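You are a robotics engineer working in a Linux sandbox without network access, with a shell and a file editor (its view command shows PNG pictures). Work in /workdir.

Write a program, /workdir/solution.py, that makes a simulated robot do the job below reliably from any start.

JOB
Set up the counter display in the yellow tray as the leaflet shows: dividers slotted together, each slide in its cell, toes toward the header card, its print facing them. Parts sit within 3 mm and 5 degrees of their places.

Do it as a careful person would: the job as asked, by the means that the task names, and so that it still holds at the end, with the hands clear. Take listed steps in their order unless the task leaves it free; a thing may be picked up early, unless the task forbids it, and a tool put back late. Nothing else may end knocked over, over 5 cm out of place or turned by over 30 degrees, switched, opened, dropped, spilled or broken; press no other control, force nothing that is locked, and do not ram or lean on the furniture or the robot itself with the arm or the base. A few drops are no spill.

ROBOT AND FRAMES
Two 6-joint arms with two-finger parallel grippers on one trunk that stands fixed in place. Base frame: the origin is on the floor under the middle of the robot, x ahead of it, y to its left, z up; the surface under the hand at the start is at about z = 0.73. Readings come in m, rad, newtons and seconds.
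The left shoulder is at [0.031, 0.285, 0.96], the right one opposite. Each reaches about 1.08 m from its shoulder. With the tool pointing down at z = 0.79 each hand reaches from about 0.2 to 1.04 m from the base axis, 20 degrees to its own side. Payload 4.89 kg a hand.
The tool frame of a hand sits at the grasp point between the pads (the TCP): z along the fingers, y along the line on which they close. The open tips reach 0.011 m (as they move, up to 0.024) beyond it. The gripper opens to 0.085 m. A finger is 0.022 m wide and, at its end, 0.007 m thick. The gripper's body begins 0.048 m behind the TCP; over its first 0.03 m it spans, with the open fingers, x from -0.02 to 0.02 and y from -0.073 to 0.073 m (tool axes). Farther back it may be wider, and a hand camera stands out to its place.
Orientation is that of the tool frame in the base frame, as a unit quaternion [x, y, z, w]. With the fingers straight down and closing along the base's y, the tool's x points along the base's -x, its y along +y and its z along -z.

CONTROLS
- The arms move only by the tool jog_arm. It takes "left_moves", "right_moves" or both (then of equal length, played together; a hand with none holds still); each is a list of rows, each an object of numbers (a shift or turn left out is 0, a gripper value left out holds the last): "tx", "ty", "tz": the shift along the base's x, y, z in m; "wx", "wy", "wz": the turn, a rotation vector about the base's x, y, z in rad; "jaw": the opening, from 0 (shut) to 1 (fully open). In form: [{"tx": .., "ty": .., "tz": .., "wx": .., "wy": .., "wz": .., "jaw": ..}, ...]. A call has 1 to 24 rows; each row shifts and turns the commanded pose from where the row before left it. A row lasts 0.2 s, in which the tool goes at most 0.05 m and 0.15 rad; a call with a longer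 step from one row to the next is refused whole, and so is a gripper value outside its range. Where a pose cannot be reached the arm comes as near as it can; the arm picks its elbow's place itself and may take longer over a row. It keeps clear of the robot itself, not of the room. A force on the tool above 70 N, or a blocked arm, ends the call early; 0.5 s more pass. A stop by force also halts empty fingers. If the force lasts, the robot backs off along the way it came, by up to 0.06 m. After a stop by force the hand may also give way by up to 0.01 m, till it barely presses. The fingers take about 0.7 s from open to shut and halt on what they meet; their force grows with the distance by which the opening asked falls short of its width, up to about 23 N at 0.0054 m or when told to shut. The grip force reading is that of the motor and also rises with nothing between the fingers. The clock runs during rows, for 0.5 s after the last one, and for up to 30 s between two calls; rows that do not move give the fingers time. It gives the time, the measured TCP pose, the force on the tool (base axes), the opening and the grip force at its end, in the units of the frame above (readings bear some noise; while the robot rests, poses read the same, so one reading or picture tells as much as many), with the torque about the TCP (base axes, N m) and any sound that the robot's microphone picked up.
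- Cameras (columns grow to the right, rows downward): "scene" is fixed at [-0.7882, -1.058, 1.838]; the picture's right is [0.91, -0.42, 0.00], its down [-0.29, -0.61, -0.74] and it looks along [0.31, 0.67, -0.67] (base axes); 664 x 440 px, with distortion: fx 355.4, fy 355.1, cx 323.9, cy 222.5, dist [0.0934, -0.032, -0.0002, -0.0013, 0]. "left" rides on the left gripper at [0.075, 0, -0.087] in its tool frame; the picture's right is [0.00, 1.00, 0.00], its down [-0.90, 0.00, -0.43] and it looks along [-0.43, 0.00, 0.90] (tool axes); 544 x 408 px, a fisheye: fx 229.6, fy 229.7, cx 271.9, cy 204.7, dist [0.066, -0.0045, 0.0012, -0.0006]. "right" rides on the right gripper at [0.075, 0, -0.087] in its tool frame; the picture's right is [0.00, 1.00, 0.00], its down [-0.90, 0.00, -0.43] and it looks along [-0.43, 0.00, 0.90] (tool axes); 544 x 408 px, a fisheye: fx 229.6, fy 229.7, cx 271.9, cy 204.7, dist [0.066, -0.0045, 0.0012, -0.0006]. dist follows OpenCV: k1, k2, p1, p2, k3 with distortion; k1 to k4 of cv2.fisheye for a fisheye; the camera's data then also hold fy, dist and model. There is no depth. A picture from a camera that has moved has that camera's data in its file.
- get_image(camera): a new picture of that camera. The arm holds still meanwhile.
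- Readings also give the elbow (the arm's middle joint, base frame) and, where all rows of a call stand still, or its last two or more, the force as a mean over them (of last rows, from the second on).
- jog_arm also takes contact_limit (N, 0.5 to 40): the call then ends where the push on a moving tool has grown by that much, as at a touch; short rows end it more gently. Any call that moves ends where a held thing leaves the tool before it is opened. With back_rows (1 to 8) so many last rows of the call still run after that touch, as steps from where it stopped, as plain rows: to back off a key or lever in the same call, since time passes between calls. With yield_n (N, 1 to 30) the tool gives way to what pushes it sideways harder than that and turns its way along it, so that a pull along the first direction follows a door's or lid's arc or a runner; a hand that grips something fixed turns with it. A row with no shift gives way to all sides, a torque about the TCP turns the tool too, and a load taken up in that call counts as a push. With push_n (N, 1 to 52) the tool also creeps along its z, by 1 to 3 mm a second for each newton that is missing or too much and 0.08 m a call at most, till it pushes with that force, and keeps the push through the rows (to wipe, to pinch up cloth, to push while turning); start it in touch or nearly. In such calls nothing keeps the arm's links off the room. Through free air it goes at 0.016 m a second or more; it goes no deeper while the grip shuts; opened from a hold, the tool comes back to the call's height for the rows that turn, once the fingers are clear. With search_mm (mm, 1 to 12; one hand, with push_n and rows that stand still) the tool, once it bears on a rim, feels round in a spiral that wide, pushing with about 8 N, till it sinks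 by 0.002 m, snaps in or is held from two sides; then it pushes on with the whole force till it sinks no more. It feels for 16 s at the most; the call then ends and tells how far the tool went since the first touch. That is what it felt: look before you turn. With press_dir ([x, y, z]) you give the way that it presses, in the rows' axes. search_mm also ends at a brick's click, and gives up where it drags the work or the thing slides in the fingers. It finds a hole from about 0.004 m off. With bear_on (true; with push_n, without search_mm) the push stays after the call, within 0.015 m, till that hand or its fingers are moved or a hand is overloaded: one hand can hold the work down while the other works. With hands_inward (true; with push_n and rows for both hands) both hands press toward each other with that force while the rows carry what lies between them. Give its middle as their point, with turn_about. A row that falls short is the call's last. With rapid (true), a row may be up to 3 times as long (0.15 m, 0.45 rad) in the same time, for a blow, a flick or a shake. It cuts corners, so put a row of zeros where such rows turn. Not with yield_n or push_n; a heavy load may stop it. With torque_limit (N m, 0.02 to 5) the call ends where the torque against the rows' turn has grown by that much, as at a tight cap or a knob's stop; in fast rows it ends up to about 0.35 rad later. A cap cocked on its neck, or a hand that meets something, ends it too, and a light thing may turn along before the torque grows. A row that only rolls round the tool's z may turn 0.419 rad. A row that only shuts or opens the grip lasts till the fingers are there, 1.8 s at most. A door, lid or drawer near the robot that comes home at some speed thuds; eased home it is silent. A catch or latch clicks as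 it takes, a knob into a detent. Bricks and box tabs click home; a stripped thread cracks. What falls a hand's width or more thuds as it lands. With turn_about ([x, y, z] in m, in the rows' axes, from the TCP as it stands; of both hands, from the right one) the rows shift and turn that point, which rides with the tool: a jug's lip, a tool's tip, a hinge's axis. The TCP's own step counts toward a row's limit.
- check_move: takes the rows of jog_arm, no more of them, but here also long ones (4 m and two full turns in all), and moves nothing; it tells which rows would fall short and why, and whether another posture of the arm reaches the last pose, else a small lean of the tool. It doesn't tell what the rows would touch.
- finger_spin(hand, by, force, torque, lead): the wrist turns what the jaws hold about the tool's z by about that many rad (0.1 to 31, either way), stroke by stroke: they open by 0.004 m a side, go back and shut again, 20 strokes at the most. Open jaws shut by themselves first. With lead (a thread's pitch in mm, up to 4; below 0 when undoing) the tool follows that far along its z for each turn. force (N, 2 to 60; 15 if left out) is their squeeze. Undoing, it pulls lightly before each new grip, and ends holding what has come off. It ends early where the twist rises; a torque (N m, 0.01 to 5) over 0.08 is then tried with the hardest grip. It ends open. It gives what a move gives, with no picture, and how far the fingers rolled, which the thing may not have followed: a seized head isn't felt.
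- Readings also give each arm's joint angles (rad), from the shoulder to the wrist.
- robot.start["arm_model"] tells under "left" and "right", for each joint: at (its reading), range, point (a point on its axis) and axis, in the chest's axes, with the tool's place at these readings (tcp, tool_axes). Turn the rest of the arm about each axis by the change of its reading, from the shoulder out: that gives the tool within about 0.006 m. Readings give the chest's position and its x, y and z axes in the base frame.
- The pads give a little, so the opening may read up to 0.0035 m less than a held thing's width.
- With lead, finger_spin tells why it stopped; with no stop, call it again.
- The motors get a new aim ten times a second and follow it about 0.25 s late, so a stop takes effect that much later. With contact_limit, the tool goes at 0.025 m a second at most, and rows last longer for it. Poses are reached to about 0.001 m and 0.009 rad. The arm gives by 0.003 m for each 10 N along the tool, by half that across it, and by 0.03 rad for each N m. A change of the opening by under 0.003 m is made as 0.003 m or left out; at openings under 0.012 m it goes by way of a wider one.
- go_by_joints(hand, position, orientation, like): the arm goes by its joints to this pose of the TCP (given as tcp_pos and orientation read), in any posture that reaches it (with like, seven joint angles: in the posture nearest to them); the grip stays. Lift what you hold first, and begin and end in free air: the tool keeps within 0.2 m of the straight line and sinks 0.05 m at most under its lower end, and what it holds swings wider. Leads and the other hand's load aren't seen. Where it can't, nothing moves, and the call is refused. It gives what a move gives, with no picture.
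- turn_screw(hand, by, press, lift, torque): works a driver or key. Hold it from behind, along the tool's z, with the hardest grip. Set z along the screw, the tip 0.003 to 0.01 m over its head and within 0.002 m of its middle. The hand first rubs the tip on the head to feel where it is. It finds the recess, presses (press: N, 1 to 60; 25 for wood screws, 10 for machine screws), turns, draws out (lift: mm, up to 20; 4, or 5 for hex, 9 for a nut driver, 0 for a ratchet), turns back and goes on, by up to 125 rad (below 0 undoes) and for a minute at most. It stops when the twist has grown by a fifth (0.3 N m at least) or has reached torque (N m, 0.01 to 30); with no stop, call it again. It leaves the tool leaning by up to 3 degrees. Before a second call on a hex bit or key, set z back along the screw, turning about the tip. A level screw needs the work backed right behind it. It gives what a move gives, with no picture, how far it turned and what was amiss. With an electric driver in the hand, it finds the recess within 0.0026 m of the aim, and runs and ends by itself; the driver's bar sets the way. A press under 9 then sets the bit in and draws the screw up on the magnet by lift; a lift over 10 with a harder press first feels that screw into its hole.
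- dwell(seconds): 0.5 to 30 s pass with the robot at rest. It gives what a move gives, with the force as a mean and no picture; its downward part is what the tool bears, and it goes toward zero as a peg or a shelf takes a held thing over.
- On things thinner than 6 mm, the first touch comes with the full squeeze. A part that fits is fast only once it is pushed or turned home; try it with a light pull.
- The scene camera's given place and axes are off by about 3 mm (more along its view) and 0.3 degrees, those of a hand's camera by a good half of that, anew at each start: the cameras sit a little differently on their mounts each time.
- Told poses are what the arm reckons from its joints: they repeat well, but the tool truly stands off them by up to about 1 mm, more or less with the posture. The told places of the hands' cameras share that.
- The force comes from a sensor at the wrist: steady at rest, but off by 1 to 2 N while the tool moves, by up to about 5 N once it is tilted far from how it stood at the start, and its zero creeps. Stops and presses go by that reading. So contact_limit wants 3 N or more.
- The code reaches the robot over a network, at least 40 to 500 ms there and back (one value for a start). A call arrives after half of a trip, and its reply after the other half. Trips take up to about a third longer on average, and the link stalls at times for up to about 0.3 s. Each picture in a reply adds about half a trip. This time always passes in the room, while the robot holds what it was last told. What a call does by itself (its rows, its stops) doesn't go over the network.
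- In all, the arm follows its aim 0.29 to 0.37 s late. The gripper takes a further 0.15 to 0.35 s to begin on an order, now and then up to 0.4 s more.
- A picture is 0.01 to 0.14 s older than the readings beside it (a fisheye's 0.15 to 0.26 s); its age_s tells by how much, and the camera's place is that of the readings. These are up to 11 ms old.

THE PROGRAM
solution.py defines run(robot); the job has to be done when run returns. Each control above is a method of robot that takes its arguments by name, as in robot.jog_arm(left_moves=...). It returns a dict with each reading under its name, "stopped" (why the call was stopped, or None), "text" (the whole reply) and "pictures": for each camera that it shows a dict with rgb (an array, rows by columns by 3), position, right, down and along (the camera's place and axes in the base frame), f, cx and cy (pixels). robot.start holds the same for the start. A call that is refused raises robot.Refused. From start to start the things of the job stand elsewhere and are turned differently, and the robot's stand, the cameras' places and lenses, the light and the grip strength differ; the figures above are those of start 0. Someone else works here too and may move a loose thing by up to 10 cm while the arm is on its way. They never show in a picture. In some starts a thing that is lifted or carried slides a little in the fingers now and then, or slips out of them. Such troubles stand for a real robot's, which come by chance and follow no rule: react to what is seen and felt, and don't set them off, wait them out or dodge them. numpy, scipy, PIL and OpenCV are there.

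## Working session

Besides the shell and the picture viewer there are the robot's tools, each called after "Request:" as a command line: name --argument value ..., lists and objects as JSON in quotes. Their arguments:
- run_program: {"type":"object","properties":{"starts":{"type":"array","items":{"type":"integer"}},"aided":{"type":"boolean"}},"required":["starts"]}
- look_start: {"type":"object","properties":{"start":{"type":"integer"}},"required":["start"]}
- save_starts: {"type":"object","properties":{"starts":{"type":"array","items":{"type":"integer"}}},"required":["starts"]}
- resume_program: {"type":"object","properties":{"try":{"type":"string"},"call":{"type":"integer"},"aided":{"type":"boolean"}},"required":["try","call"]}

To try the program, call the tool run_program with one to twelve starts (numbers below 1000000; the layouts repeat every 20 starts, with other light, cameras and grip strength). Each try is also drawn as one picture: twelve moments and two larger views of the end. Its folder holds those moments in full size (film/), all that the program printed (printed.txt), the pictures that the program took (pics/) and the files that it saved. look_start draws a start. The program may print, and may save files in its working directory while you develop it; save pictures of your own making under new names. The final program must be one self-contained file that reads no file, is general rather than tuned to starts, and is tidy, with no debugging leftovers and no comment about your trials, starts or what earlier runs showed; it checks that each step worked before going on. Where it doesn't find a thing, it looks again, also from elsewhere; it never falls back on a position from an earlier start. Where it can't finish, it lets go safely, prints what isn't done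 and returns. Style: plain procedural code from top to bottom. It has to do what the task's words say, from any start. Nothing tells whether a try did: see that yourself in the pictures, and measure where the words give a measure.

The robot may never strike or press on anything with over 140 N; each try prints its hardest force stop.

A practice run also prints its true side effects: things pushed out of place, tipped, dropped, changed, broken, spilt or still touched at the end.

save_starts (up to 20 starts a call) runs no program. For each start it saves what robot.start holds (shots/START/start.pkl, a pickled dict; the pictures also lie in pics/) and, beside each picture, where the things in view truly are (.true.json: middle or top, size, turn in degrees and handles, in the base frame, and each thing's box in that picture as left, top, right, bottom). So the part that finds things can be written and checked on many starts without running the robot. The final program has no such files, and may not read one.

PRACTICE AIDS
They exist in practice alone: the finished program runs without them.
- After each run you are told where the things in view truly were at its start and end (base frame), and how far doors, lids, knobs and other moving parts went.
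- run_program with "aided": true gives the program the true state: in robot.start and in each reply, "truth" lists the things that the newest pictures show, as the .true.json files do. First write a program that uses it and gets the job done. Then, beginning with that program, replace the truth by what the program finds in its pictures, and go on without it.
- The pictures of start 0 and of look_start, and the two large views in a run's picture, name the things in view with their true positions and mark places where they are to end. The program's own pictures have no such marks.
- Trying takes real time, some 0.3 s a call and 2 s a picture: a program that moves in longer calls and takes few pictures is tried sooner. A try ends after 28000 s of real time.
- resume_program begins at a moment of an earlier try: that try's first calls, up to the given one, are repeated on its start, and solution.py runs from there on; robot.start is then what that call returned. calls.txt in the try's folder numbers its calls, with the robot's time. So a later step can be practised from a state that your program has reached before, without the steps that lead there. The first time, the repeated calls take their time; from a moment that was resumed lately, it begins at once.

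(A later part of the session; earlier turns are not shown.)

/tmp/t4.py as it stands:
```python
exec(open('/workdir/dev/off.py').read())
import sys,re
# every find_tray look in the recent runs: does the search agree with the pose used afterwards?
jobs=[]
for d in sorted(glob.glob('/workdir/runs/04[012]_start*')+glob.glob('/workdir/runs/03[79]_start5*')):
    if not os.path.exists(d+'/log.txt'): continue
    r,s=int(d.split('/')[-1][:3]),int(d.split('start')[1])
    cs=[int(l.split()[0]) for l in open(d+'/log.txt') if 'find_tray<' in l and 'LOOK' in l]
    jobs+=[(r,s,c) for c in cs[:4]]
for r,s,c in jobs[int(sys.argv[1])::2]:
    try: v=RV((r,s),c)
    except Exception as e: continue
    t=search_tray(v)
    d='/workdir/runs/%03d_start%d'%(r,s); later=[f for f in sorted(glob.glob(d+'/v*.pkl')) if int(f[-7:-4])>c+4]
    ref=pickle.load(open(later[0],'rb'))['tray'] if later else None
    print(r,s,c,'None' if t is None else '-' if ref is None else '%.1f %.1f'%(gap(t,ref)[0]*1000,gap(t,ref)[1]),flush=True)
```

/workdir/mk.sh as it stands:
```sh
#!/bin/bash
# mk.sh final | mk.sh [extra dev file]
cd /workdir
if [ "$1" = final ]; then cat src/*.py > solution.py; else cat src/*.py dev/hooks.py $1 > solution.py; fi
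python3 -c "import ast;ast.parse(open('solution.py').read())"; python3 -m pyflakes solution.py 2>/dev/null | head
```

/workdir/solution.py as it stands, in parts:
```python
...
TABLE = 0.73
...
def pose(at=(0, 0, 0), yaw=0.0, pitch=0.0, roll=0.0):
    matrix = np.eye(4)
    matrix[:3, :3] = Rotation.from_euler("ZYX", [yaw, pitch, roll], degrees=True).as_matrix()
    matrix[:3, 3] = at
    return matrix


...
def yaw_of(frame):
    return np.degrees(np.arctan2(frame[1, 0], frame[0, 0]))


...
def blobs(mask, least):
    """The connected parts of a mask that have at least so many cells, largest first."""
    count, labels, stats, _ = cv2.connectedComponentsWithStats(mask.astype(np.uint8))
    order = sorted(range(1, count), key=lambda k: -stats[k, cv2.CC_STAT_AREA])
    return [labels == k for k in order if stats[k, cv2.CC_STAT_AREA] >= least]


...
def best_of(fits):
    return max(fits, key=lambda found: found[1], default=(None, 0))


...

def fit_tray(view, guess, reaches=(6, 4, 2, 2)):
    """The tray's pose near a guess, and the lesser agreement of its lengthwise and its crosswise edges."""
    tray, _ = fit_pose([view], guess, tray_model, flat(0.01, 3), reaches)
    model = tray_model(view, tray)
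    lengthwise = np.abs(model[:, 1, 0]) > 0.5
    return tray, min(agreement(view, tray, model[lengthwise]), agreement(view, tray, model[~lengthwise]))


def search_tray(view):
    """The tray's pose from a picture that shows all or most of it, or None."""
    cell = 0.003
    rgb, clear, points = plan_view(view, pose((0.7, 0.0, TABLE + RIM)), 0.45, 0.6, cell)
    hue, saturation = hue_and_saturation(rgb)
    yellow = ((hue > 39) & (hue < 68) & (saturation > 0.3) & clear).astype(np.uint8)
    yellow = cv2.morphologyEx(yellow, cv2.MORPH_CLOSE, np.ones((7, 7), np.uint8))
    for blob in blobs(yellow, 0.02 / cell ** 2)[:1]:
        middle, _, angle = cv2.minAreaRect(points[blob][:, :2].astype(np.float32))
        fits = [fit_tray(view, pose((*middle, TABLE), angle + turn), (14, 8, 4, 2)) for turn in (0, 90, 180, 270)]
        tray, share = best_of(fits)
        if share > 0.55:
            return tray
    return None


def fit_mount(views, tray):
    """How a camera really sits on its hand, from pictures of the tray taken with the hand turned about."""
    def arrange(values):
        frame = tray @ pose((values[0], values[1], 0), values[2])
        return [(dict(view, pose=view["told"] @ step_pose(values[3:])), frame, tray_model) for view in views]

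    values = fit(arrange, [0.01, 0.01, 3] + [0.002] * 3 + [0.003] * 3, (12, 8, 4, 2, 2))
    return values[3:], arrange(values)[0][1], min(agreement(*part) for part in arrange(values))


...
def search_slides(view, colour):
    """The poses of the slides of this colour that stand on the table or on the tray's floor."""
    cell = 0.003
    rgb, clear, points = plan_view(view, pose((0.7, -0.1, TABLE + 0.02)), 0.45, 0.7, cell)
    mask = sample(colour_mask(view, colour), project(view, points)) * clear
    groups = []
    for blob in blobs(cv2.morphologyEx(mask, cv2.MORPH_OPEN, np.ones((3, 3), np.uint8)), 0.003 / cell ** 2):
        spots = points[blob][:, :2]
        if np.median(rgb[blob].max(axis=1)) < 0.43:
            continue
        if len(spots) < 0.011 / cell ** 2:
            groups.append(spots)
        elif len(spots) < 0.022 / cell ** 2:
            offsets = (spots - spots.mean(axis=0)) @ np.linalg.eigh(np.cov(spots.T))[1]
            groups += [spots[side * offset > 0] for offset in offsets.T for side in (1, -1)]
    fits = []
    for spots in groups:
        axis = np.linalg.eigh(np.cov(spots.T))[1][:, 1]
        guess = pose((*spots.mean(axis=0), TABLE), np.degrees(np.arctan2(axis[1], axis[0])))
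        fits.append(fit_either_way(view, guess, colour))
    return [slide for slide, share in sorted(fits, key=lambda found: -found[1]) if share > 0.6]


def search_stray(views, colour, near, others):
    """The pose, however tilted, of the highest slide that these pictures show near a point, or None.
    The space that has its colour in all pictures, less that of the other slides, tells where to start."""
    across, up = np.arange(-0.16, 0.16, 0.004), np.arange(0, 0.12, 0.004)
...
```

View /tmp/a.png

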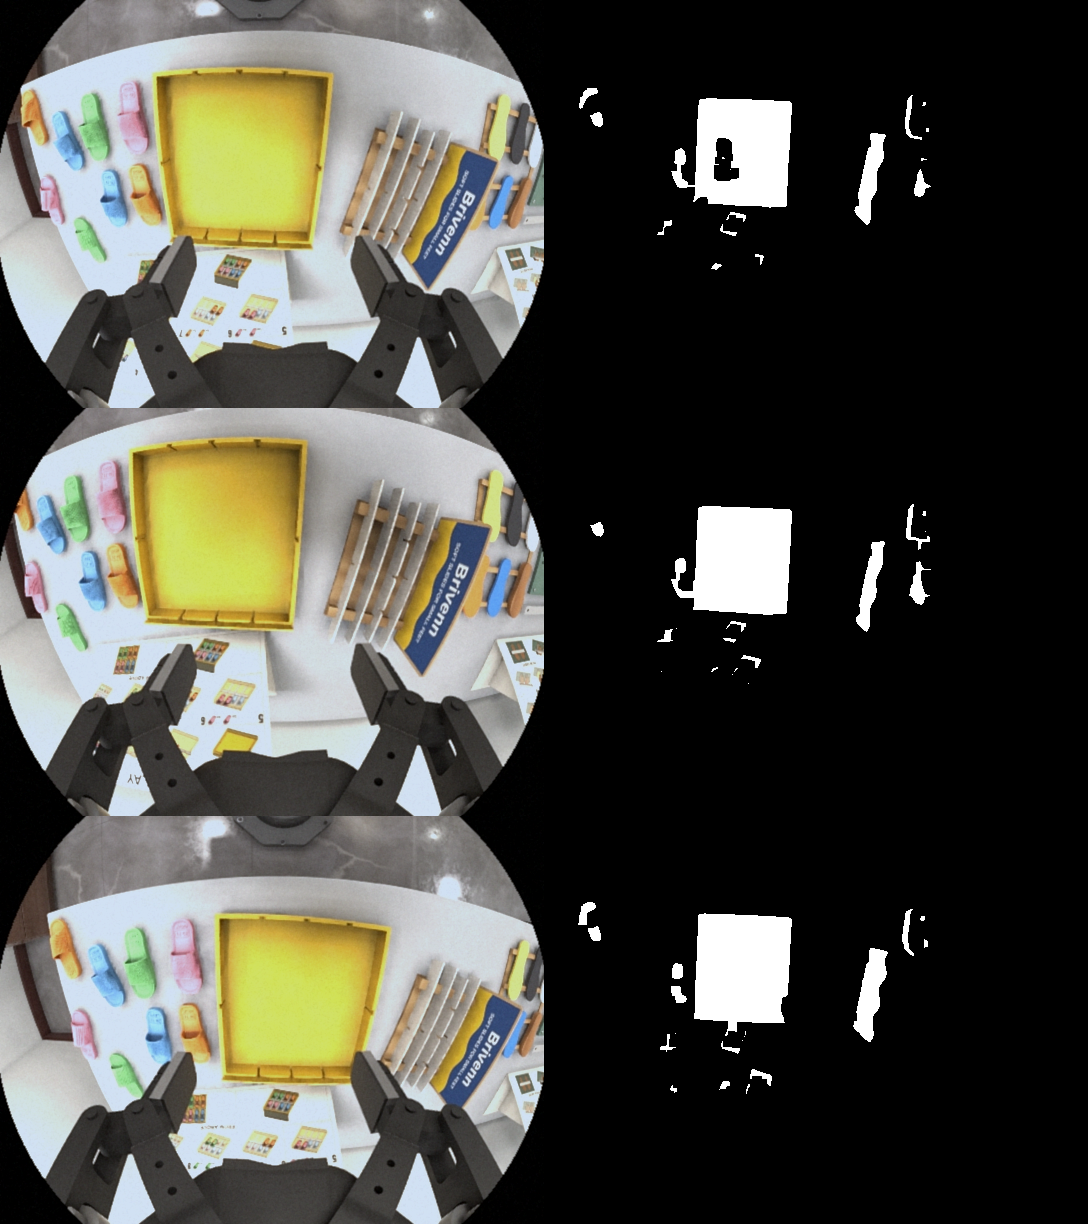

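```bash
cd /workdir; python3 - <<'EOF'
import glob
p=[f for f in glob.glob('src/*.py') if 'def fit_tray' in open(f).read()][0]; s=open(p).read()
a=s.index('    for blob in blobs(yellow, 0.02 / cell ** 2)[:1]:'); b=s.index('def fit_mount')
s=s[:a]+'''    fits = []
    for mask in (yellow, cv2.morphologyEx(yellow, cv2.MORPH_OPEN, np.ones((9, 9), np.uint8))):
        for blob in blobs(mask, 0.02 / cell ** 2)[:1]:
            middle, _, angle = cv2.minAreaRect(points[blob][:, :2].astype(np.float32))
            fits += [fit_tray(view, pose((*middle, TABLE), angle + turn), (14, 8, 4, 2, 2), 0.005)
                     for turn in (0, 90, 180, 270)]
    tray, share = best_of(fits)
    return pose((*tray[:2, 3], TABLE), yaw_of(tray)) if share > 0.6 else None


'''+s[b:]
open(p,'w').write(s)
EOF
sed -n '/^def search_tray/,/^def fit_mount/p' src/*.py
(python3 /tmp/t4.py 0 > /tmp/o0 & python3 /tmp/t4.py 1 > /tmp/o1; wait); sort /tmp/o0 /tmp/o1 | awk '$4=="None" || $4>1.5' | tr '\n' ';'; cat /tmp/o0 /tmp/o1 | wc -l; ./mk.sh final; awk 'length>120' solution.py; wc solution.py; cp -r src bak/src_c13a; cat dev/verdict.py | head -60; cat dev/judge.py | head -50
```

```text
def search_tray(view):
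    """The tray's pose from a picture that shows all or most of it, or None.
    Its height is left free in the fit, since the camera may not be calibrated yet."""
    cell = 0.003
    rgb, clear, points = plan_view(view, pose((0.7, 0.0, TABLE + RIM)), 0.45, 0.6, cell)
    hue, saturation = hue_and_saturation(rgb)
    yellow = ((hue > 39) & (hue < 68) & (saturation > 0.3) & clear).astype(np.uint8)
    yellow = cv2.morphologyEx(yellow, cv2.MORPH_CLOSE, np.ones((7, 7), np.uint8))
    fits = []
    for mask in (yellow, cv2.morphologyEx(yellow, cv2.MORPH_OPEN, np.ones((9, 9), np.uint8))):
        for blob in blobs(mask, 0.02 / cell ** 2)[:1]:
            middle, _, angle = cv2.minAreaRect(points[blob][:, :2].astype(np.float32))
            fits += [fit_tray(view, pose((*middle, TABLE), angle + turn), (14, 8, 4, 2, 2), 0.005)
                     for turn in (0, 90, 180, 270)]
    tray, share = best_of(fits)
    return pose((*tray[:2, 3], TABLE), yaw_of(tray)) if share > 0.6 else None


def fit_mount(views, tray):
37 506 30 88.9 0.1;39 508 172 5.5 0.2;41 608 339 48.1 0.0;42 615 3 1.7 0.0;42 618 7 4.4 0.4;119
 1786 11563 85998 solution.py
"""verdict.py < text of the run's reply: measures the end truth against the places"""
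import re,sys,numpy as np
for line in sys.stdin:
    if line.startswith('start '): print(line[:150].strip())
    if not line.startswith('truly, at the end'): continue
    T=[(n.strip(),np.array(eval(p))*1000,float(a)) for n,p,a in re.findall(r'[:;] ([^;\[]+) middle (\[[^\]]+\]), turned (\S+) degrees',line)]
    _,c,a=[t for t in T if 'tray' in t[0]][0]
    # the turn is rounded to a degree: refine it from the parts themselves
    cells={'blue':(71,1),'pink':(71,-1),'orange':(-75,1),'green':(-75,-1)}
    def errs(yaw):
        r=np.radians(yaw+90); R=np.array([[np.cos(r),np.sin(r)],[-np.sin(r),np.cos(r)]]); out=[]
        for n,p,t in T:
            q=R@(p-c)[:2]; d=(t-yaw+180)%360-180
            if 'slide' in n:
                x,s=cells[n.split()[0]]; e=min((q-(x,s*y) for y in (33.5,100.5)),key=np.linalg.norm); out.append((n,e,p[2]-756,d))
            elif 'one-slot' in n: out.append((n,min((q-(-2,y) for y in (-67,0,67)),key=np.linalg.norm),p[2]-751,(d)%180-90))
            elif 'three' in n: out.append((n,q-(-2,0),p[2]-751,(d+90)%180-90))
            elif 'header' in n: out.append((n,q-(148.5,0),p[2]-801,d))
        return out
    best=min(np.arange(a-0.5,a+0.51,0.05),key=lambda y:sum(min(np.sum(e[1]**2),25) for e in errs(y)))
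    E=errs(best); w=max(E,key=lambda e:np.linalg.norm([*e[1],e[2]]))
    print('   parts %d worst %.1f mm (%s) angle %.1f |'%(len(E),np.linalg.norm([*w[1],w[2]]),w[0],max(abs(e[3]) for e in E)),' '.join('%.1f'%np.linalg.norm([*e[1],e[2]]) for e in E))
# python3 dev/judge.py RUN : measures the end state from the truth in each try's folder
import sys,glob,os
for d in sorted(glob.glob('/workdir/runs/%s_*'%sys.argv[1]))[:1]: print(os.listdir(d)[:8], [f for f in os.listdir(d) if not f.endswith('.pkl')])
```

Request:
run_program --starts '[700,701,702,703,704,705,706,707,708,709,710,711]'

```text
start 700: the program ran to its end; ended at 804 s after 329 calls; force stops 0; side effects: none; picture: runs/045_start700/film.png
truly, at the start (base frame, m): display tray middle [0.579, 0.034, 0.756], turned -88.0 degrees; three-slot divider middle [0.572, 0.358, 0.755], turned 18.0 degrees; one-slot divider middle [0.56, 0.394, 0.755], turned 18.0 degrees; one-slot divider middle [0.583, 0.322, 0.755], turned 18.0 degrees; one-slot divider middle [0.595, 0.286, 0.755], turned 18.0 degrees; header card middle [0.549, 0.427, 0.805], turned 18.0 degrees; blue slide middle [0.677, -0.242, 0.752], turned -93.0 degrees; blue slide middle [0.483, -0.337, 0.752], turned -92.0 degrees; pink slide middle [0.65, -0.419, 0.752], turned -90.0 degrees; pink slide middle [0.486, -0.161, 0.752], turned -85.0 degrees; orange slide middle [0.473, -0.417, 0.752], turned -86.0 degrees; orange slide middle [0.67, -0.158, 0.752], turned -87.0 degrees; green slide middle [0.494, -0.244, 0.752], turned -88.0 degrees; green slide middle [0.672, -0.324, 0.752], turned -84.0 degrees; leaflet middle [0.896, -0.149, 0.863], turned -81.0 degrees; card stand middle [0.572, 0.358, 0.741], turned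 -72.0 degrees
truly, at the end (base frame, m): display tray middle [0.576, 0.035, 0.756], turned -87.0 degrees; three-slot divider middle [0.574, 0.035, 0.751], turned -87.0 degrees; one-slot divider middle [0.57, 0.102, 0.751], turned 3.0 degrees; one-slot divider middle [0.573, 0.035, 0.751], turned 3.0 degrees; one-slot divider middle [0.577, -0.032, 0.751], turned 3.0 degrees; header card middle [0.723, 0.042, 0.801], turned -87.0 degrees; blue slide middle [0.642, 0.14, 0.756], turned -87.0 degrees; blue slide middle [0.645, 0.073, 0.756], turned -88.0 degrees; pink slide middle [0.649, 0.006, 0.756], turned -88.0 degrees; pink slide middle [0.653, -0.061, 0.756], turned -87.0 degrees; orange slide middle [0.496, 0.133, 0.756], turned -88.0 degrees; orange slide middle [0.5, 0.065, 0.756], turned -88.0 degrees; green slide middle [0.503, -0.003, 0.756], turned -88.0 degrees; green slide middle [0.506, -0.069, 0.756], turned -87.0 degrees; yellow sole layer middle [0.505, 0.594, 0.745], turned -90.0 degrees; card stand middle [0.57, 0.362, 0.741], turned -72.0 degrees
Trying again: the right fingers did not get hold.

start 701: the program ran to its end; ended at 745 s after 344 calls; force stops 0; side effects: none; picture: runs/045_start701/film.png
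truly, at the start (base frame, m): display tray middle [0.672, 0.055, 0.756], turned -91.0 degrees; three-slot divider middle [0.757, 0.321, 0.755], turned -5.0 degrees; one-slot divider middle [0.76, 0.359, 0.755], turned -5.0 degrees; one-slot divider middle [0.753, 0.283, 0.755], turned -5.0 degrees; one-slot divider middle [0.75, 0.245, 0.755], turned -5.0 degrees; header card middle [0.763, 0.393, 0.805], turned -5.0 degrees; blue slide middle [0.805, -0.243, 0.752], turned -95.0 degrees; blue slide middle [0.577, -0.318, 0.752], turned -93.0 degrees; pink slide middle [0.898, -0.375, 0.752], turned -82.0 degrees; pink slide middle [0.575, -0.16, 0.752], turned -83.0 degrees; orange slide middle [0.571, -0.393, 0.752], turned -92.0 degrees; orange slide middle [0.794, -0.156, 0.752], turned -97.0 degrees; green slide middle [0.6, -0.242, 0.752], turned -93.0 degrees; green slide middle [0.728, -0.328, 0.752], turned -92.0 degrees; card stand middle [0.757, 0.321, 0.741], turned -95.0 degrees
truly, at the end (base frame, m): display tray middle [0.67, 0.055, 0.756], turned -91.0 degrees; three-slot divider middle [0.668, 0.055, 0.751], turned -91.0 degrees; one-slot divider middle [0.669, 0.122, 0.751], turned -1.0 degrees; one-slot divider middle [0.668, 0.055, 0.751], turned -1.0 degrees; one-slot divider middle [0.666, -0.012, 0.751], turned -1.0 degrees; header card middle [0.818, 0.051, 0.801], turned -91.0 degrees; blue slide middle [0.744, 0.154, 0.756], turned -91.0 degrees; blue slide middle [0.743, 0.088, 0.756], turned -92.0 degrees; pink slide middle [0.742, 0.021, 0.756], turned -91.0 degrees; pink slide middle [0.741, -0.046, 0.756], turned -92.0 degrees; orange slide middle [0.598, 0.156, 0.756], turned -92.0 degrees; orange slide middle [0.597, 0.089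, 0.756], turned -91.0 degrees; green slide middle [0.595, 0.024, 0.756], turned -91.0 degrees; green slide middle [0.594, -0.044, 0.756], turned -92.0 degrees; yellow sole layer middle [0.605, 0.594, 0.745], turned -90.0 degrees; black sole layer middle [0.605, 0.682, 0.745], turned -90.0 degrees
Trying again: the right fingers did not get hold.

start 702: the program ran to its end; ended at 1403 s after 583 calls; force stops 0; side effects: none; picture: runs/045_start702/film.png
truly, at the start (base frame, m): display tray middle [0.775, -0.012, 0.756], turned -91.0 degrees; three-slot divider middle [0.796, 0.304, 0.755], turned 27.0 degrees; one-slot divider middle [0.779, 0.338, 0.755], turned 27.0 degrees; one-slot divider middle [0.814, 0.27, 0.755], turned 27.0 degrees; one-slot divider middle [0.831, 0.236, 0.755], turned 27.0 degrees; header card middle [0.763, 0.369, 0.805], turned 27.0 degrees; blue slide middle [0.86, -0.284, 0.752], turned -88.0 degrees; blue slide middle [0.676, -0.371, 0.752], turned -84.0 degrees; pink slide middle [0.867, -0.464, 0.752], turned -97.0 degrees; pink slide middle [0.707, -0.202, 0.752], turned -88.0 degrees; orange slide middle [0.702, -0.475, 0.752], turned -103.0 degrees; orange slide middle [0.912, -0.207, 0.752], turned -90.0 degrees; green slide middle [0.69, -0.286, 0.752], turned -95.0 degrees; green slide middle [0.903, -0.376, 0.752], turned -80.0 degrees; card stand middle [0.796, 0.304, 0.741], turned -63.0 degrees; yellow sole layer middle [0.705, 0.544, 0.745], turned -90.0 degrees
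truly, at the end (base frame, m): display tray middle [0.755, -0.016, 0.756], turned -92.0 degrees; three-slot divider middle [0.752, -0.016, 0.751], turned -92.0 degrees; one-slot divider middle [0.755, 0.051, 0.751], turned -2.0 degrees; one-slot divider middle [0.753, -0.016, 0.751], turned -2.0 degrees; one-slot divider middle [0.751, -0.084, 0.751], turned -2.0 degrees; header card middle [0.904, -0.02, 0.801], turned -91.0 degrees; blue slide middle [0.829, 0.083, 0.756], turned -93.0 degrees; blue slide middle [0.826, 0.017, 0.756], turned -92.0 degrees; pink slide middle [0.825, -0.051, 0.756], turned -92.0 degrees; pink slide middle [0.824, -0.117, 0.756], turned -93.0 degrees; orange slide middle [0.683, 0.085, 0.756], turned -92.0 degrees; orange slide middle [0.681, 0.02, 0.756], turned -92.0 degrees; green slide middle [0.679, -0.046, 0.756], turned -93.0 degrees; green slide middle [0.677, -0.113, 0.756], turned -93.0 degrees; yellow sole layer middle [0.705, 0.544, 0.745], turned -90.0 degrees; black sole layer middle [0.705, 0.632, 0.745], turned -90.0 degrees
Trying again: the left hand did not get to its place (stopped in row 13 (left hand): the held thing left the tool; the commanded pose is now the measured one).
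Trying again: the right hand did not get to its place (stopped in row 6 (right hand): the held thing left the tool; the commanded pose is now the measured one).
Trying again: the right hand did not get to its place (stopped in row 5 (right hand): the held thing left the tool; the commanded pose is now the measured one).
Trying again: the tray is not where it was.
Trying again: the tray is not where it was.
Trying again: the left hand did not get to its place (stopped in row 11 (left hand): the held thing left the tool; the commanded pose is now the measured one).

start 703: the program ran to its end; ended at 865 s after 383 calls; force stops 0; side effects: none; picture: runs/045_start703/film.png
truly, at the start (base frame, m): display tray middle [0.673, -0.068, 0.756], turned -89.0 degrees; three-slot divider middle [0.811, 0.217, 0.755], turned 14.0 degrees; one-slot divider middle [0.802, 0.253, 0.755], turned 14.0 degrees; one-slot divider middle [0.82, 0.18, 0.755], turned 14.0 degrees; one-slot divider middle [0.829, 0.143, 0.755], turned 14.0 degrees; header card middle [0.794, 0.287, 0.805], turned 14.0 degrees; blue slide middle [0.786, -0.336, 0.752], turned -85.0 degrees; blue slide middle [0.588, -0.421, 0.752], turned -96.0 degrees; pink slide middle [0.838, -0.524, 0.752], turned -90.0 degrees; pink slide middle [0.599, -0.263, 0.752], turned -84.0 degrees; orange slide middle [0.574, -0.516, 0.752], turned -95.0 degrees; orange slide middle [0.769, -0.256, 0.752], turned -93.0 degrees; green slide middle [0.609, -0.342, 0.752], turned -88.0 degrees; green slide middle [0.805, -0.416, 0.752], turned -86.0 degrees; card stand middle [0.811, 0.217, 0.741], turned -76.0 degrees
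truly, at the end (base frame, m): display tray middle [0.673, -0.068, 0.756], turned -90.0 degrees; three-slot divider middle [0.671, -0.068, 0.751], turned -90.0 degrees; one-slot divider middle [0.67, -0.001, 0.751], turned 0.0 degrees; one-slot divider middle [0.671, -0.068, 0.751], turned 0.0 degrees; one-slot divider middle [0.671, -0.135, 0.751], turned 0.0 degrees; header card middle [0.821, -0.068, 0.801], turned -90.0 degrees; blue slide middle [0.743, 0.034, 0.756], turned -92.0 degrees; blue slide middle [0.744, -0.033, 0.756], turned -92.0 degrees; pink slide middle [0.743, -0.101, 0.756], turned -92.0 degrees; pink slide middle [0.745, -0.168, 0.756], turned -90.0 degrees; orange slide middle [0.597, 0.034, 0.756], turned -91.0 degrees; orange slide middle [0.597, -0.034, 0.756], turned -90.0 degrees; green slide middle [0.597, -0.101, 0.756], turned -91.0 degrees; green slide middle [0.597, -0.167, 0.756], turned -93.0 degrees; yellow sole layer middle [0.605, 0.494, 0.745], turned -90.0 degrees; black sole layer middle [0.605, 0.582, 0.745], turned -90.0 degrees
Trying again: the pink slide is not where it was.
Trying again: no pink slide was found.

start 704: the program ran to its end; ended at 744 s after 334 calls; force stops 0; side effects: none; picture: runs/045_start704/film.png
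truly, at the start (base frame, m): display tray middle [0.582, 0.162, 0.756], turned -93.0 degrees; three-slot divider middle [0.658, 0.462, 0.755], turned 24.0 degrees; one-slot divider middle [0.643, 0.497, 0.755], turned 24.0 degrees; one-slot divider middle [0.674, 0.428, 0.755], turned 24.0 degrees; one-slot divider middle [0.69, 0.393, 0.755], turned 24.0 degrees; header card middle [0.628, 0.529, 0.805], turned 24.0 degrees; blue slide middle [0.675, -0.126, 0.752], turned -85.0 degrees; blue slide middle [0.488, -0.224, 0.752], turned -86.0 degrees; pink slide middle [0.707, -0.313, 0.752], turned -104.0 degrees; pink slide middle [0.479, -0.047, 0.752], turned -76.0 degrees; orange slide middle [0.536, -0.33, 0.752], turned -99.0 degrees; orange slide middle [0.664, -0.04, 0.752], turned -92.0 degrees; green slide middle [0.493, -0.145, 0.752], turned -85.0 degrees; green slide middle [0.668, -0.224, 0.752], turned -89.0 degrees; card stand middle [0.658, 0.462, 0.741], turned -66.0 degrees
truly, at the end (base frame, m): display tray middle [0.578, 0.164, 0.756], turned -93.0 degrees; three-slot divider middle [0.576, 0.165, 0.751], turned -93.0 degrees; one-slot divider middle [0.579, 0.231, 0.751], turned -3.0 degrees; one-slot divider middle [0.575, 0.164, 0.751], turned -3.0 degrees; one-slot divider middle [0.572, 0.098, 0.751], turned -3.0 degrees; header card middle [0.726, 0.157, 0.801], turned -93.0 degrees; blue slide middle [0.653, 0.261, 0.756], turned -93.0 degrees; blue slide middle [0.65, 0.195, 0.756], turned -94.0 degrees; pink slide middle [0.648, 0.128, 0.756], turned -94.0 degrees; pink slide middle [0.644, 0.061, 0.756], turned -94.0 degrees; orange slide middle [0.509, 0.269, 0.756], turned -93.0 degrees; orange slide middle [0.505, 0.202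, 0.756], turned -94.0 degrees; green slide middle [0.501, 0.134, 0.756], turned -92.0 degrees; green slide middle [0.499, 0.068, 0.756], turned -93.0 degrees; card stand middle [0.657, 0.464, 0.741], turned -66.0 degrees; yellow sole layer middle [0.505, 0.694, 0.745], turned -90.0 degrees
Trying again: the card is not seated.

start 705: the program ran to its end; ended at 788 s after 348 calls; force stops 0; side effects: none; picture: runs/045_start705/film.png
truly, at the start (base frame, m): display tray middle [0.72, 0.154, 0.756], turned 93.0 degrees; three-slot divider middle [0.853, 0.429, 0.755], turned 1.0 degrees; one-slot divider middle [0.852, 0.467, 0.755], turned 1.0 degrees; one-slot divider middle [0.854, 0.391, 0.755], turned 1.0 degrees; one-slot divider middle [0.855, 0.353, 0.755], turned 1.0 degrees; header card middle [0.851, 0.502, 0.805], turned 1.0 degrees; blue slide middle [0.81, -0.138, 0.752], turned -97.0 degrees; blue slide middle [0.627, -0.223, 0.752], turned -95.0 degrees; pink slide middle [0.836, -0.308, 0.752], turned -89.0 degrees; pink slide middle [0.634, -0.044, 0.752], turned -95.0 degrees; orange slide middle [0.651, -0.326, 0.752], turned -77.0 degrees; orange slide middle [0.818, -0.046, 0.752], turned -96.0 degrees; green slide middle [0.656, -0.124, 0.752], turned -91.0 degrees; green slide middle [0.851, -0.225, 0.752], turned -83.0 degrees; card stand middle [0.853, 0.429, 0.741], turned -89.0 degrees
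truly, at the end (base frame, m): display tray middle [0.684, 0.15, 0.756], turned 92.0 degrees; three-slot divider middle [0.686, 0.151, 0.751], turned -88.0 degrees; one-slot divider middle [0.688, 0.083, 0.751], turned 2.0 degrees; one-slot divider middle [0.686, 0.15, 0.751], turned 2.0 degrees; one-slot divider middle [0.683, 0.217, 0.751], turned 3.0 degrees; header card middle [0.535, 0.144, 0.801], turned 92.0 degrees; blue slide middle [0.616, 0.046, 0.756], turned 94.0 degrees; blue slide middle [0.614, 0.113, 0.756], turned 93.0 degrees; pink slide middle [0.611, 0.181, 0.756], turned 92.0 degrees; pink slide middle [0.608, 0.247, 0.756], turned 93.0 degrees; orange slide middle [0.763, 0.052, 0.756], turned 94.0 degrees; orange slide middle [0.76, 0.12, 0.756], turned 92.0 degrees; green slide middle [0.756, 0.188, 0.756], turned 93.0 degrees; green slide middle [0.754, 0.253, 0.756], turned 93.0 degrees; yellow sole layer middle [0.655, 0.694, 0.745], turned -90.0 degrees

start 706: the program ran to its end; ended at 772 s after 341 calls; force stops 0; side effects: none; picture: runs/045_start706/film.png
truly, at the start (base frame, m): display tray middle [0.773, 0.041, 0.756], turned -85.0 degrees; three-slot divider middle [0.762, 0.364, 0.755], turned -7.0 degrees; one-slot divider middle [0.767, 0.402, 0.755], turned -7.0 degrees; one-slot divider middle [0.757, 0.326, 0.755], turned -7.0 degrees; one-slot divider middle [0.752, 0.289, 0.755], turned -7.0 degrees; header card middle [0.771, 0.436, 0.805], turned -7.0 degrees; blue slide middle [0.857, -0.247, 0.752], turned -84.0 degrees; blue slide middle [0.684, -0.322, 0.752], turned -84.0 degrees; pink slide middle [0.915, -0.448, 0.752], turned 83.0 degrees; pink slide middle [0.696, -0.157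, 0.752], turned -87.0 degrees; orange slide middle [0.696, -0.408, 0.752], turned -85.0 degrees; orange slide middle [0.87, -0.158, 0.752], turned -87.0 degrees; green slide middle [0.696, -0.234, 0.752], turned -88.0 degrees; green slide middle [0.858, -0.347, 0.752], turned -90.0 degrees; card stand middle [0.762, 0.364, 0.741], turned -97.0 degrees; yellow sole layer middle [0.705, 0.594, 0.745], turned -90.0 degrees
truly, at the end (base frame, m): display tray middle [0.741, 0.038, 0.756], turned -86.0 degrees; three-slot divider middle [0.739, 0.038, 0.751], turned -86.0 degrees; one-slot divider middle [0.734, 0.104, 0.751], turned 4.0 degrees; one-slot divider middle [0.739, 0.038, 0.751], turned 4.0 degrees; one-slot divider middle [0.743, -0.029, 0.751], turned 4.0 degrees; header card middle [0.89, 0.049, 0.801], turned -86.0 degrees; blue slide middle [0.806, 0.144, 0.756], turned -85.0 degrees; blue slide middle [0.809, 0.077, 0.756], turned -87.0 degrees; pink slide middle [0.815, 0.009, 0.756], turned -87.0 degrees; pink slide middle [0.819, -0.057, 0.756], turned -85.0 degrees; orange slide middle [0.659, 0.133, 0.756], turned -86.0 degrees; orange slide middle [0.665, 0.067, 0.756], turned -85.0 degrees; green slide middle [0.669, 0.0, 0.756], turned -86.0 degrees; green slide middle [0.674, -0.068, 0.756], turned -86.0 degrees; yellow sole layer middle [0.705, 0.594, 0.745], turned -90.0 degrees; card stand middle [0.763, 0.367, 0.741], turned -98.0 degrees
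Trying again: the orange slide is not where it was.

start 707: the program ran to its end; ended at 890 s after 371 calls; force stops 0; side effects: none; picture: runs/045_start707/film.png
truly, at the start (base frame, m): display tray middle [0.705, 0.001, 0.756], turned -82.0 degrees; three-slot divider middle [0.695, 0.292, 0.755], turned 8.0 degrees; one-slot divider middle [0.69, 0.329, 0.755], turned 8.0 degrees; one-slot divider middle [0.701, 0.254, 0.755], turned 8.0 degrees; one-slot divider middle [0.706, 0.216, 0.755], turned 8.0 degrees; header card middle [0.685, 0.364, 0.805], turned 8.0 degrees; blue slide middle [0.79, -0.298, 0.752], turned -89.0 degrees; blue slide middle [0.617, -0.377, 0.752], turned -89.0 degrees; pink slide middle [0.795, -0.468, 0.752], turned 80.0 degrees; pink slide middle [0.597, -0.202, 0.752], turned -88.0 degrees; orange slide middle [0.603, -0.472, 0.752], turned -95.0 degrees; orange slide middle [0.756, -0.208, 0.752], turned -94.0 degrees; green slide middle [0.592, -0.286, 0.752], turned -95.0 degrees; green slide middle [0.801, -0.371, 0.752], turned -91.0 degrees; card stand middle [0.695, 0.292, 0.741], turned -82.0 degrees
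truly, at the end (base frame, m): display tray middle [0.706, 0.002, 0.756], turned -83.0 degrees; three-slot divider middle [0.704, 0.002, 0.751], turned -83.0 degrees; one-slot divider middle [0.695, 0.068, 0.751], turned 7.0 degrees; one-slot divider middle [0.704, 0.002, 0.751], turned 7.0 degrees; one-slot divider middle [0.712, -0.065, 0.751], turned 7.0 degrees; header card middle [0.851, 0.021, 0.801], turned -83.0 degrees; blue slide middle [0.765, 0.11, 0.756], turned -83.0 degrees; blue slide middle [0.772, 0.046, 0.756], turned -84.0 degrees; pink slide middle [0.78, -0.022, 0.756], turned -83.0 degrees; pink slide middle [0.789, -0.087, 0.756], turned -83.0 degrees; orange slide middle [0.62, 0.093, 0.756], turned -82.0 degrees; orange slide middle [0.628, 0.027, 0.756], turned -83.0 degrees; green slide middle [0.636, -0.041, 0.756], turned -81.0 degrees; green slide middle [0.644, -0.106, 0.756], turned -82.0 degrees; yellow sole layer middle [0.605, 0.544, 0.745], turned -90.0 degrees; black sole layer middle [0.605, 0.632, 0.745], turned -90.0 degrees
Trying again: the fingers met something above the slide.
Trying again: the tray is not where it was.

start 708: the program ran to its end; ended at 967 s after 386 calls; force stops 0; side effects: none; picture: runs/045_start708/film.png
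truly, at the start (base frame, m): display tray middle [0.74, -0.013, 0.756], turned -92.0 degrees; three-slot divider middle [0.863, 0.279, 0.755], turned -15.0 degrees; one-slot divider middle [0.873, 0.316, 0.755], turned -15.0 degrees; one-slot divider middle [0.853, 0.243, 0.755], turned -15.0 degrees; one-slot divider middle [0.843, 0.206, 0.755], turned -15.0 degrees; header card middle [0.882, 0.35, 0.805], turned -15.0 degrees; blue slide middle [0.817, -0.289, 0.752], turned -86.0 degrees; blue slide middle [0.624, -0.373, 0.752], turned -91.0 degrees; pink slide middle [0.941, -0.466, 0.752], turned -85.0 degrees; pink slide middle [0.637, -0.216, 0.752], turned -89.0 degrees; orange slide middle [0.691, -0.49, 0.752], turned 120.0 degrees; orange slide middle [0.794, -0.202, 0.752], turned -89.0 degrees; green slide middle [0.648, -0.291, 0.752], turned -91.0 degrees; green slide middle [0.804, -0.366, 0.752], turned -94.0 degrees; card stand middle [0.863, 0.279, 0.741], turned -105.0 degrees; yellow sole layer middle [0.655, 0.544, 0.745], turned -90.0 degrees
truly, at the end (base frame, m): display tray middle [0.737, -0.014, 0.756], turned -92.0 degrees; three-slot divider middle [0.735, -0.014, 0.751], turned -92.0 degrees; one-slot divider middle [0.737, 0.053, 0.751], turned -2.0 degrees; one-slot divider middle [0.735, -0.015, 0.751], turned -2.0 degrees; one-slot divider middle [0.733, -0.081, 0.751], turned -2.0 degrees; header card middle [0.886, -0.019, 0.801], turned -92.0 degrees; blue slide middle [0.812, 0.083, 0.756], turned -93.0 degrees; blue slide middle [0.809, 0.017, 0.756], turned -93.0 degrees; pink slide middle [0.809, -0.051, 0.756], turned -92.0 degrees; pink slide middle [0.806, -0.115, 0.756], turned -94.0 degrees; orange slide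 middle [0.667, 0.09, 0.756], turned -93.0 degrees; orange slide middle [0.665, 0.022, 0.756], turned -94.0 degrees; green slide middle [0.661, -0.044, 0.756], turned -94.0 degrees; green slide middle [0.659, -0.112, 0.756], turned -91.0 degrees; yellow sole layer middle [0.655, 0.544, 0.745], turned -90.0 degrees; black sole layer middle [0.655, 0.632, 0.745], turned -90.0 degrees
Trying again: the right hand did not get to its place (stopped in row 6 (right hand): the held thing left the tool; the commanded pose is now the measured one).
Trying again: the right hand did not get to its place (stopped in row 9 (right hand): the held thing left the tool; the commanded pose is now the measured one).

start 709: the program ran to its end; ended at 978 s after 382 calls; force stops 0; side effects: none; picture: runs/045_start709/film.png
truly, at the start (base frame, m): display tray middle [0.705, -0.006, 0.756], turned -93.0 degrees; three-slot divider middle [0.768, 0.305, 0.755], turned -12.0 degrees; one-slot divider middle [0.776, 0.342, 0.755], turned -12.0 degrees; one-slot divider middle [0.76, 0.268, 0.755], turned -12.0 degrees; one-slot divider middle [0.752, 0.23, 0.755], turned -12.0 degrees; header card middle [0.783, 0.376, 0.805], turned -12.0 degrees; blue slide middle [0.777, -0.291, 0.752], turned -97.0 degrees; blue slide middle [0.639, -0.385, 0.752], turned -77.0 degrees; pink slide middle [0.778, -0.503, 0.752], turned 86.0 degrees; pink slide middle [0.615, -0.203, 0.752], turned -90.0 degrees; orange slide middle [0.571, -0.487, 0.752], turned 106.0 degrees; orange slide middle [0.77, -0.208, 0.752], turned -87.0 degrees; green slide middle [0.621, -0.298, 0.752], turned -89.0 degrees; green slide middle [0.891, -0.414, 0.752], turned 102.0 degrees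; card stand middle [0.768, 0.305, 0.741], turned -102.0 degrees; leaflet middle [1.006, -0.123, 0.863], turned -82.0 degrees
truly, at the end (base frame, m): display tray middle [0.704, -0.007, 0.756], turned -93.0 degrees; three-slot divider middle [0.702, -0.007, 0.751], turned -93.0 degrees; one-slot divider middle [0.705, 0.06, 0.751], turned -3.0 degrees; one-slot divider middle [0.702, -0.007, 0.751], turned -3.0 degrees; one-slot divider middle [0.698, -0.073, 0.751], turned -3.0 degrees; header card middle [0.852, -0.015, 0.801], turned -93.0 degrees; blue slide middle [0.782, 0.09, 0.756], turned -93.0 degrees; blue slide middle [0.778, 0.024, 0.756], turned -94.0 degrees; pink slide middle [0.775, -0.044, 0.756], turned -92.0 degrees; pink slide middle [0.771, -0.111, 0.756], turned -94.0 degrees; orange slide middle [0.636, 0.099, 0.756], turned -93.0 degrees; orange slide middle [0.632, 0.032, 0.756], turned -93.0 degrees; green slide middle [0.628, -0.035, 0.756], turned -94.0 degrees; green slide middle [0.625, -0.103, 0.756], turned -94.0 degrees; yellow sole layer middle [0.605, 0.544, 0.745], turned -90.0 degrees; black sole layer middle [0.605, 0.632, 0.745], turned -90.0 degrees
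Trying again: the right hand did not get to its place (stopped in row 5 (right hand): the held thing left the tool; the commanded pose is now the measured one).

start 710: the program ran to its end; ended at 760 s after 348 calls; force stops 0; side effects: none; picture: runs/045_start710/film.png
truly, at the start (base frame, m): display tray middle [0.727, 0.135, 0.756], turned -89.0 degrees; three-slot divider middle [0.729, 0.417, 0.755], turned -16.0 degrees; one-slot divider middle [0.739, 0.453, 0.755], turned -16.0 degrees; one-slot divider middle [0.718, 0.38, 0.755], turned -16.0 degrees; one-slot divider middle [0.708, 0.344, 0.755], turned -16.0 degrees; header card middle [0.749, 0.487, 0.805], turned -16.0 degrees; blue slide middle [0.832, -0.189, 0.752], turned -94.0 degrees; blue slide middle [0.659, -0.29, 0.752], turned -79.0 degrees; pink slide middle [0.842, -0.404, 0.752], turned 112.0 degrees; pink slide middle [0.649, -0.104, 0.752], turned -101.0 degrees; orange slide middle [0.626, -0.387, 0.752], turned 82.0 degrees; orange slide middle [0.816, -0.096, 0.752], turned -85.0 degrees; green slide middle [0.645, -0.19, 0.752], turned -86.0 degrees; green slide middle [0.839, -0.272, 0.752], turned -95.0 degrees; card stand middle [0.729, 0.417, 0.741], turned -106.0 degrees
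truly, at the end (base frame, m): display tray middle [0.73, 0.135, 0.756], turned -89.0 degrees; three-slot divider middle [0.728, 0.135, 0.751], turned -89.0 degrees; one-slot divider middle [0.727, 0.203, 0.751], turned 1.0 degrees; one-slot divider middle [0.727, 0.136, 0.751], turned 1.0 degrees; one-slot divider middle [0.729, 0.069, 0.751], turned 1.0 degrees; header card middle [0.878, 0.138, 0.801], turned -90.0 degrees; blue slide middle [0.801, 0.237, 0.756], turned -89.0 degrees; blue slide middle [0.801, 0.171, 0.756], turned -89.0 degrees; pink slide middle [0.8, 0.103, 0.756], turned -89.0 degrees; pink slide middle [0.802, 0.036, 0.756], turned -90.0 degrees; orange slide middle [0.655, 0.236, 0.756], turned -90.0 degrees; orange slide middle [0.656, 0.168, 0.756], turned -90.0 degrees; green slide middle [0.657, 0.102, 0.756], turned -89.0 degrees; green slide middle [0.657, 0.035, 0.756], turned -89.0 degrees; yellow sole layer middle [0.655, 0.644, 0.745], turned -90.0 degrees; card stand middle [0.729, 0.416, 0.741], turned -106.0 degrees

start 711: the program ran to its end; ended at 709 s after 337 calls; force stops 0; side effects: none; picture: runs/045_start711/film.png
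truly, at the start (base frame, m): display tray middle [0.624, -0.012, 0.756], turned -89.0 degrees; three-slot divider middle [0.733, 0.276, 0.755], turned 17.0 degrees; one-slot divider middle [0.722, 0.313, 0.755], turned 17.0 degrees; one-slot divider middle [0.744, 0.24, 0.755], turned 17.0 degrees; one-slot divider middle [0.755, 0.204, 0.755], turned 17.0 degrees; header card middle [0.712, 0.346, 0.805], turned 17.0 degrees; blue slide middle [0.713, -0.299, 0.752], turned -95.0 degrees; blue slide middle [0.556, -0.386, 0.752], turned -88.0 degrees; pink slide middle [0.749, -0.469, 0.752], turned -90.0 degrees; pink slide middle [0.509, -0.208, 0.752], turned 83.0 degrees; orange slide middle [0.577, -0.473, 0.752], turned -86.0 degrees; orange slide middle [0.681, -0.206, 0.752], turned -84.0 degrees; green slide middle [0.557, -0.287, 0.752], turned -89.0 degrees; green slide middle [0.716, -0.383, 0.752], turned -86.0 degrees; card stand middle [0.733, 0.276, 0.741], turned -73.0 degrees
truly, at the end (base frame, m): display tray middle [0.623, -0.012, 0.756], turned -89.0 degrees; three-slot divider middle [0.621, -0.012, 0.751], turned -89.0 degrees; one-slot divider middle [0.619, 0.054, 0.751], turned 1.0 degrees; one-slot divider middle [0.621, -0.013, 0.751], turned 1.0 degrees; one-slot divider middle [0.622, -0.079, 0.751], turned 1.0 degrees; header card middle [0.772, -0.008, 0.801], turned -89.0 degrees; blue slide middle [0.692, 0.09, 0.756], turned -89.0 degrees; blue slide middle [0.694, 0.023, 0.756], turned -90.0 degrees; pink slide middle [0.697, -0.044, 0.756], turned -89.0 degrees; pink slide middle [0.698, -0.11, 0.756], turned -89.0 degrees; orange slide middle [0.548, 0.087, 0.756], turned -88.0 degrees; orange slide middle [0.548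, 0.02, 0.756], turned -90.0 degrees; green slide middle [0.551, -0.047, 0.756], turned -89.0 degrees; green slide middle [0.551, -0.116, 0.756], turned -90.0 degrees; yellow sole layer middle [0.555, 0.544, 0.745], turned -90.0 degrees; black sole layer middle [0.555, 0.632, 0.745], turned -90.0 degrees
```

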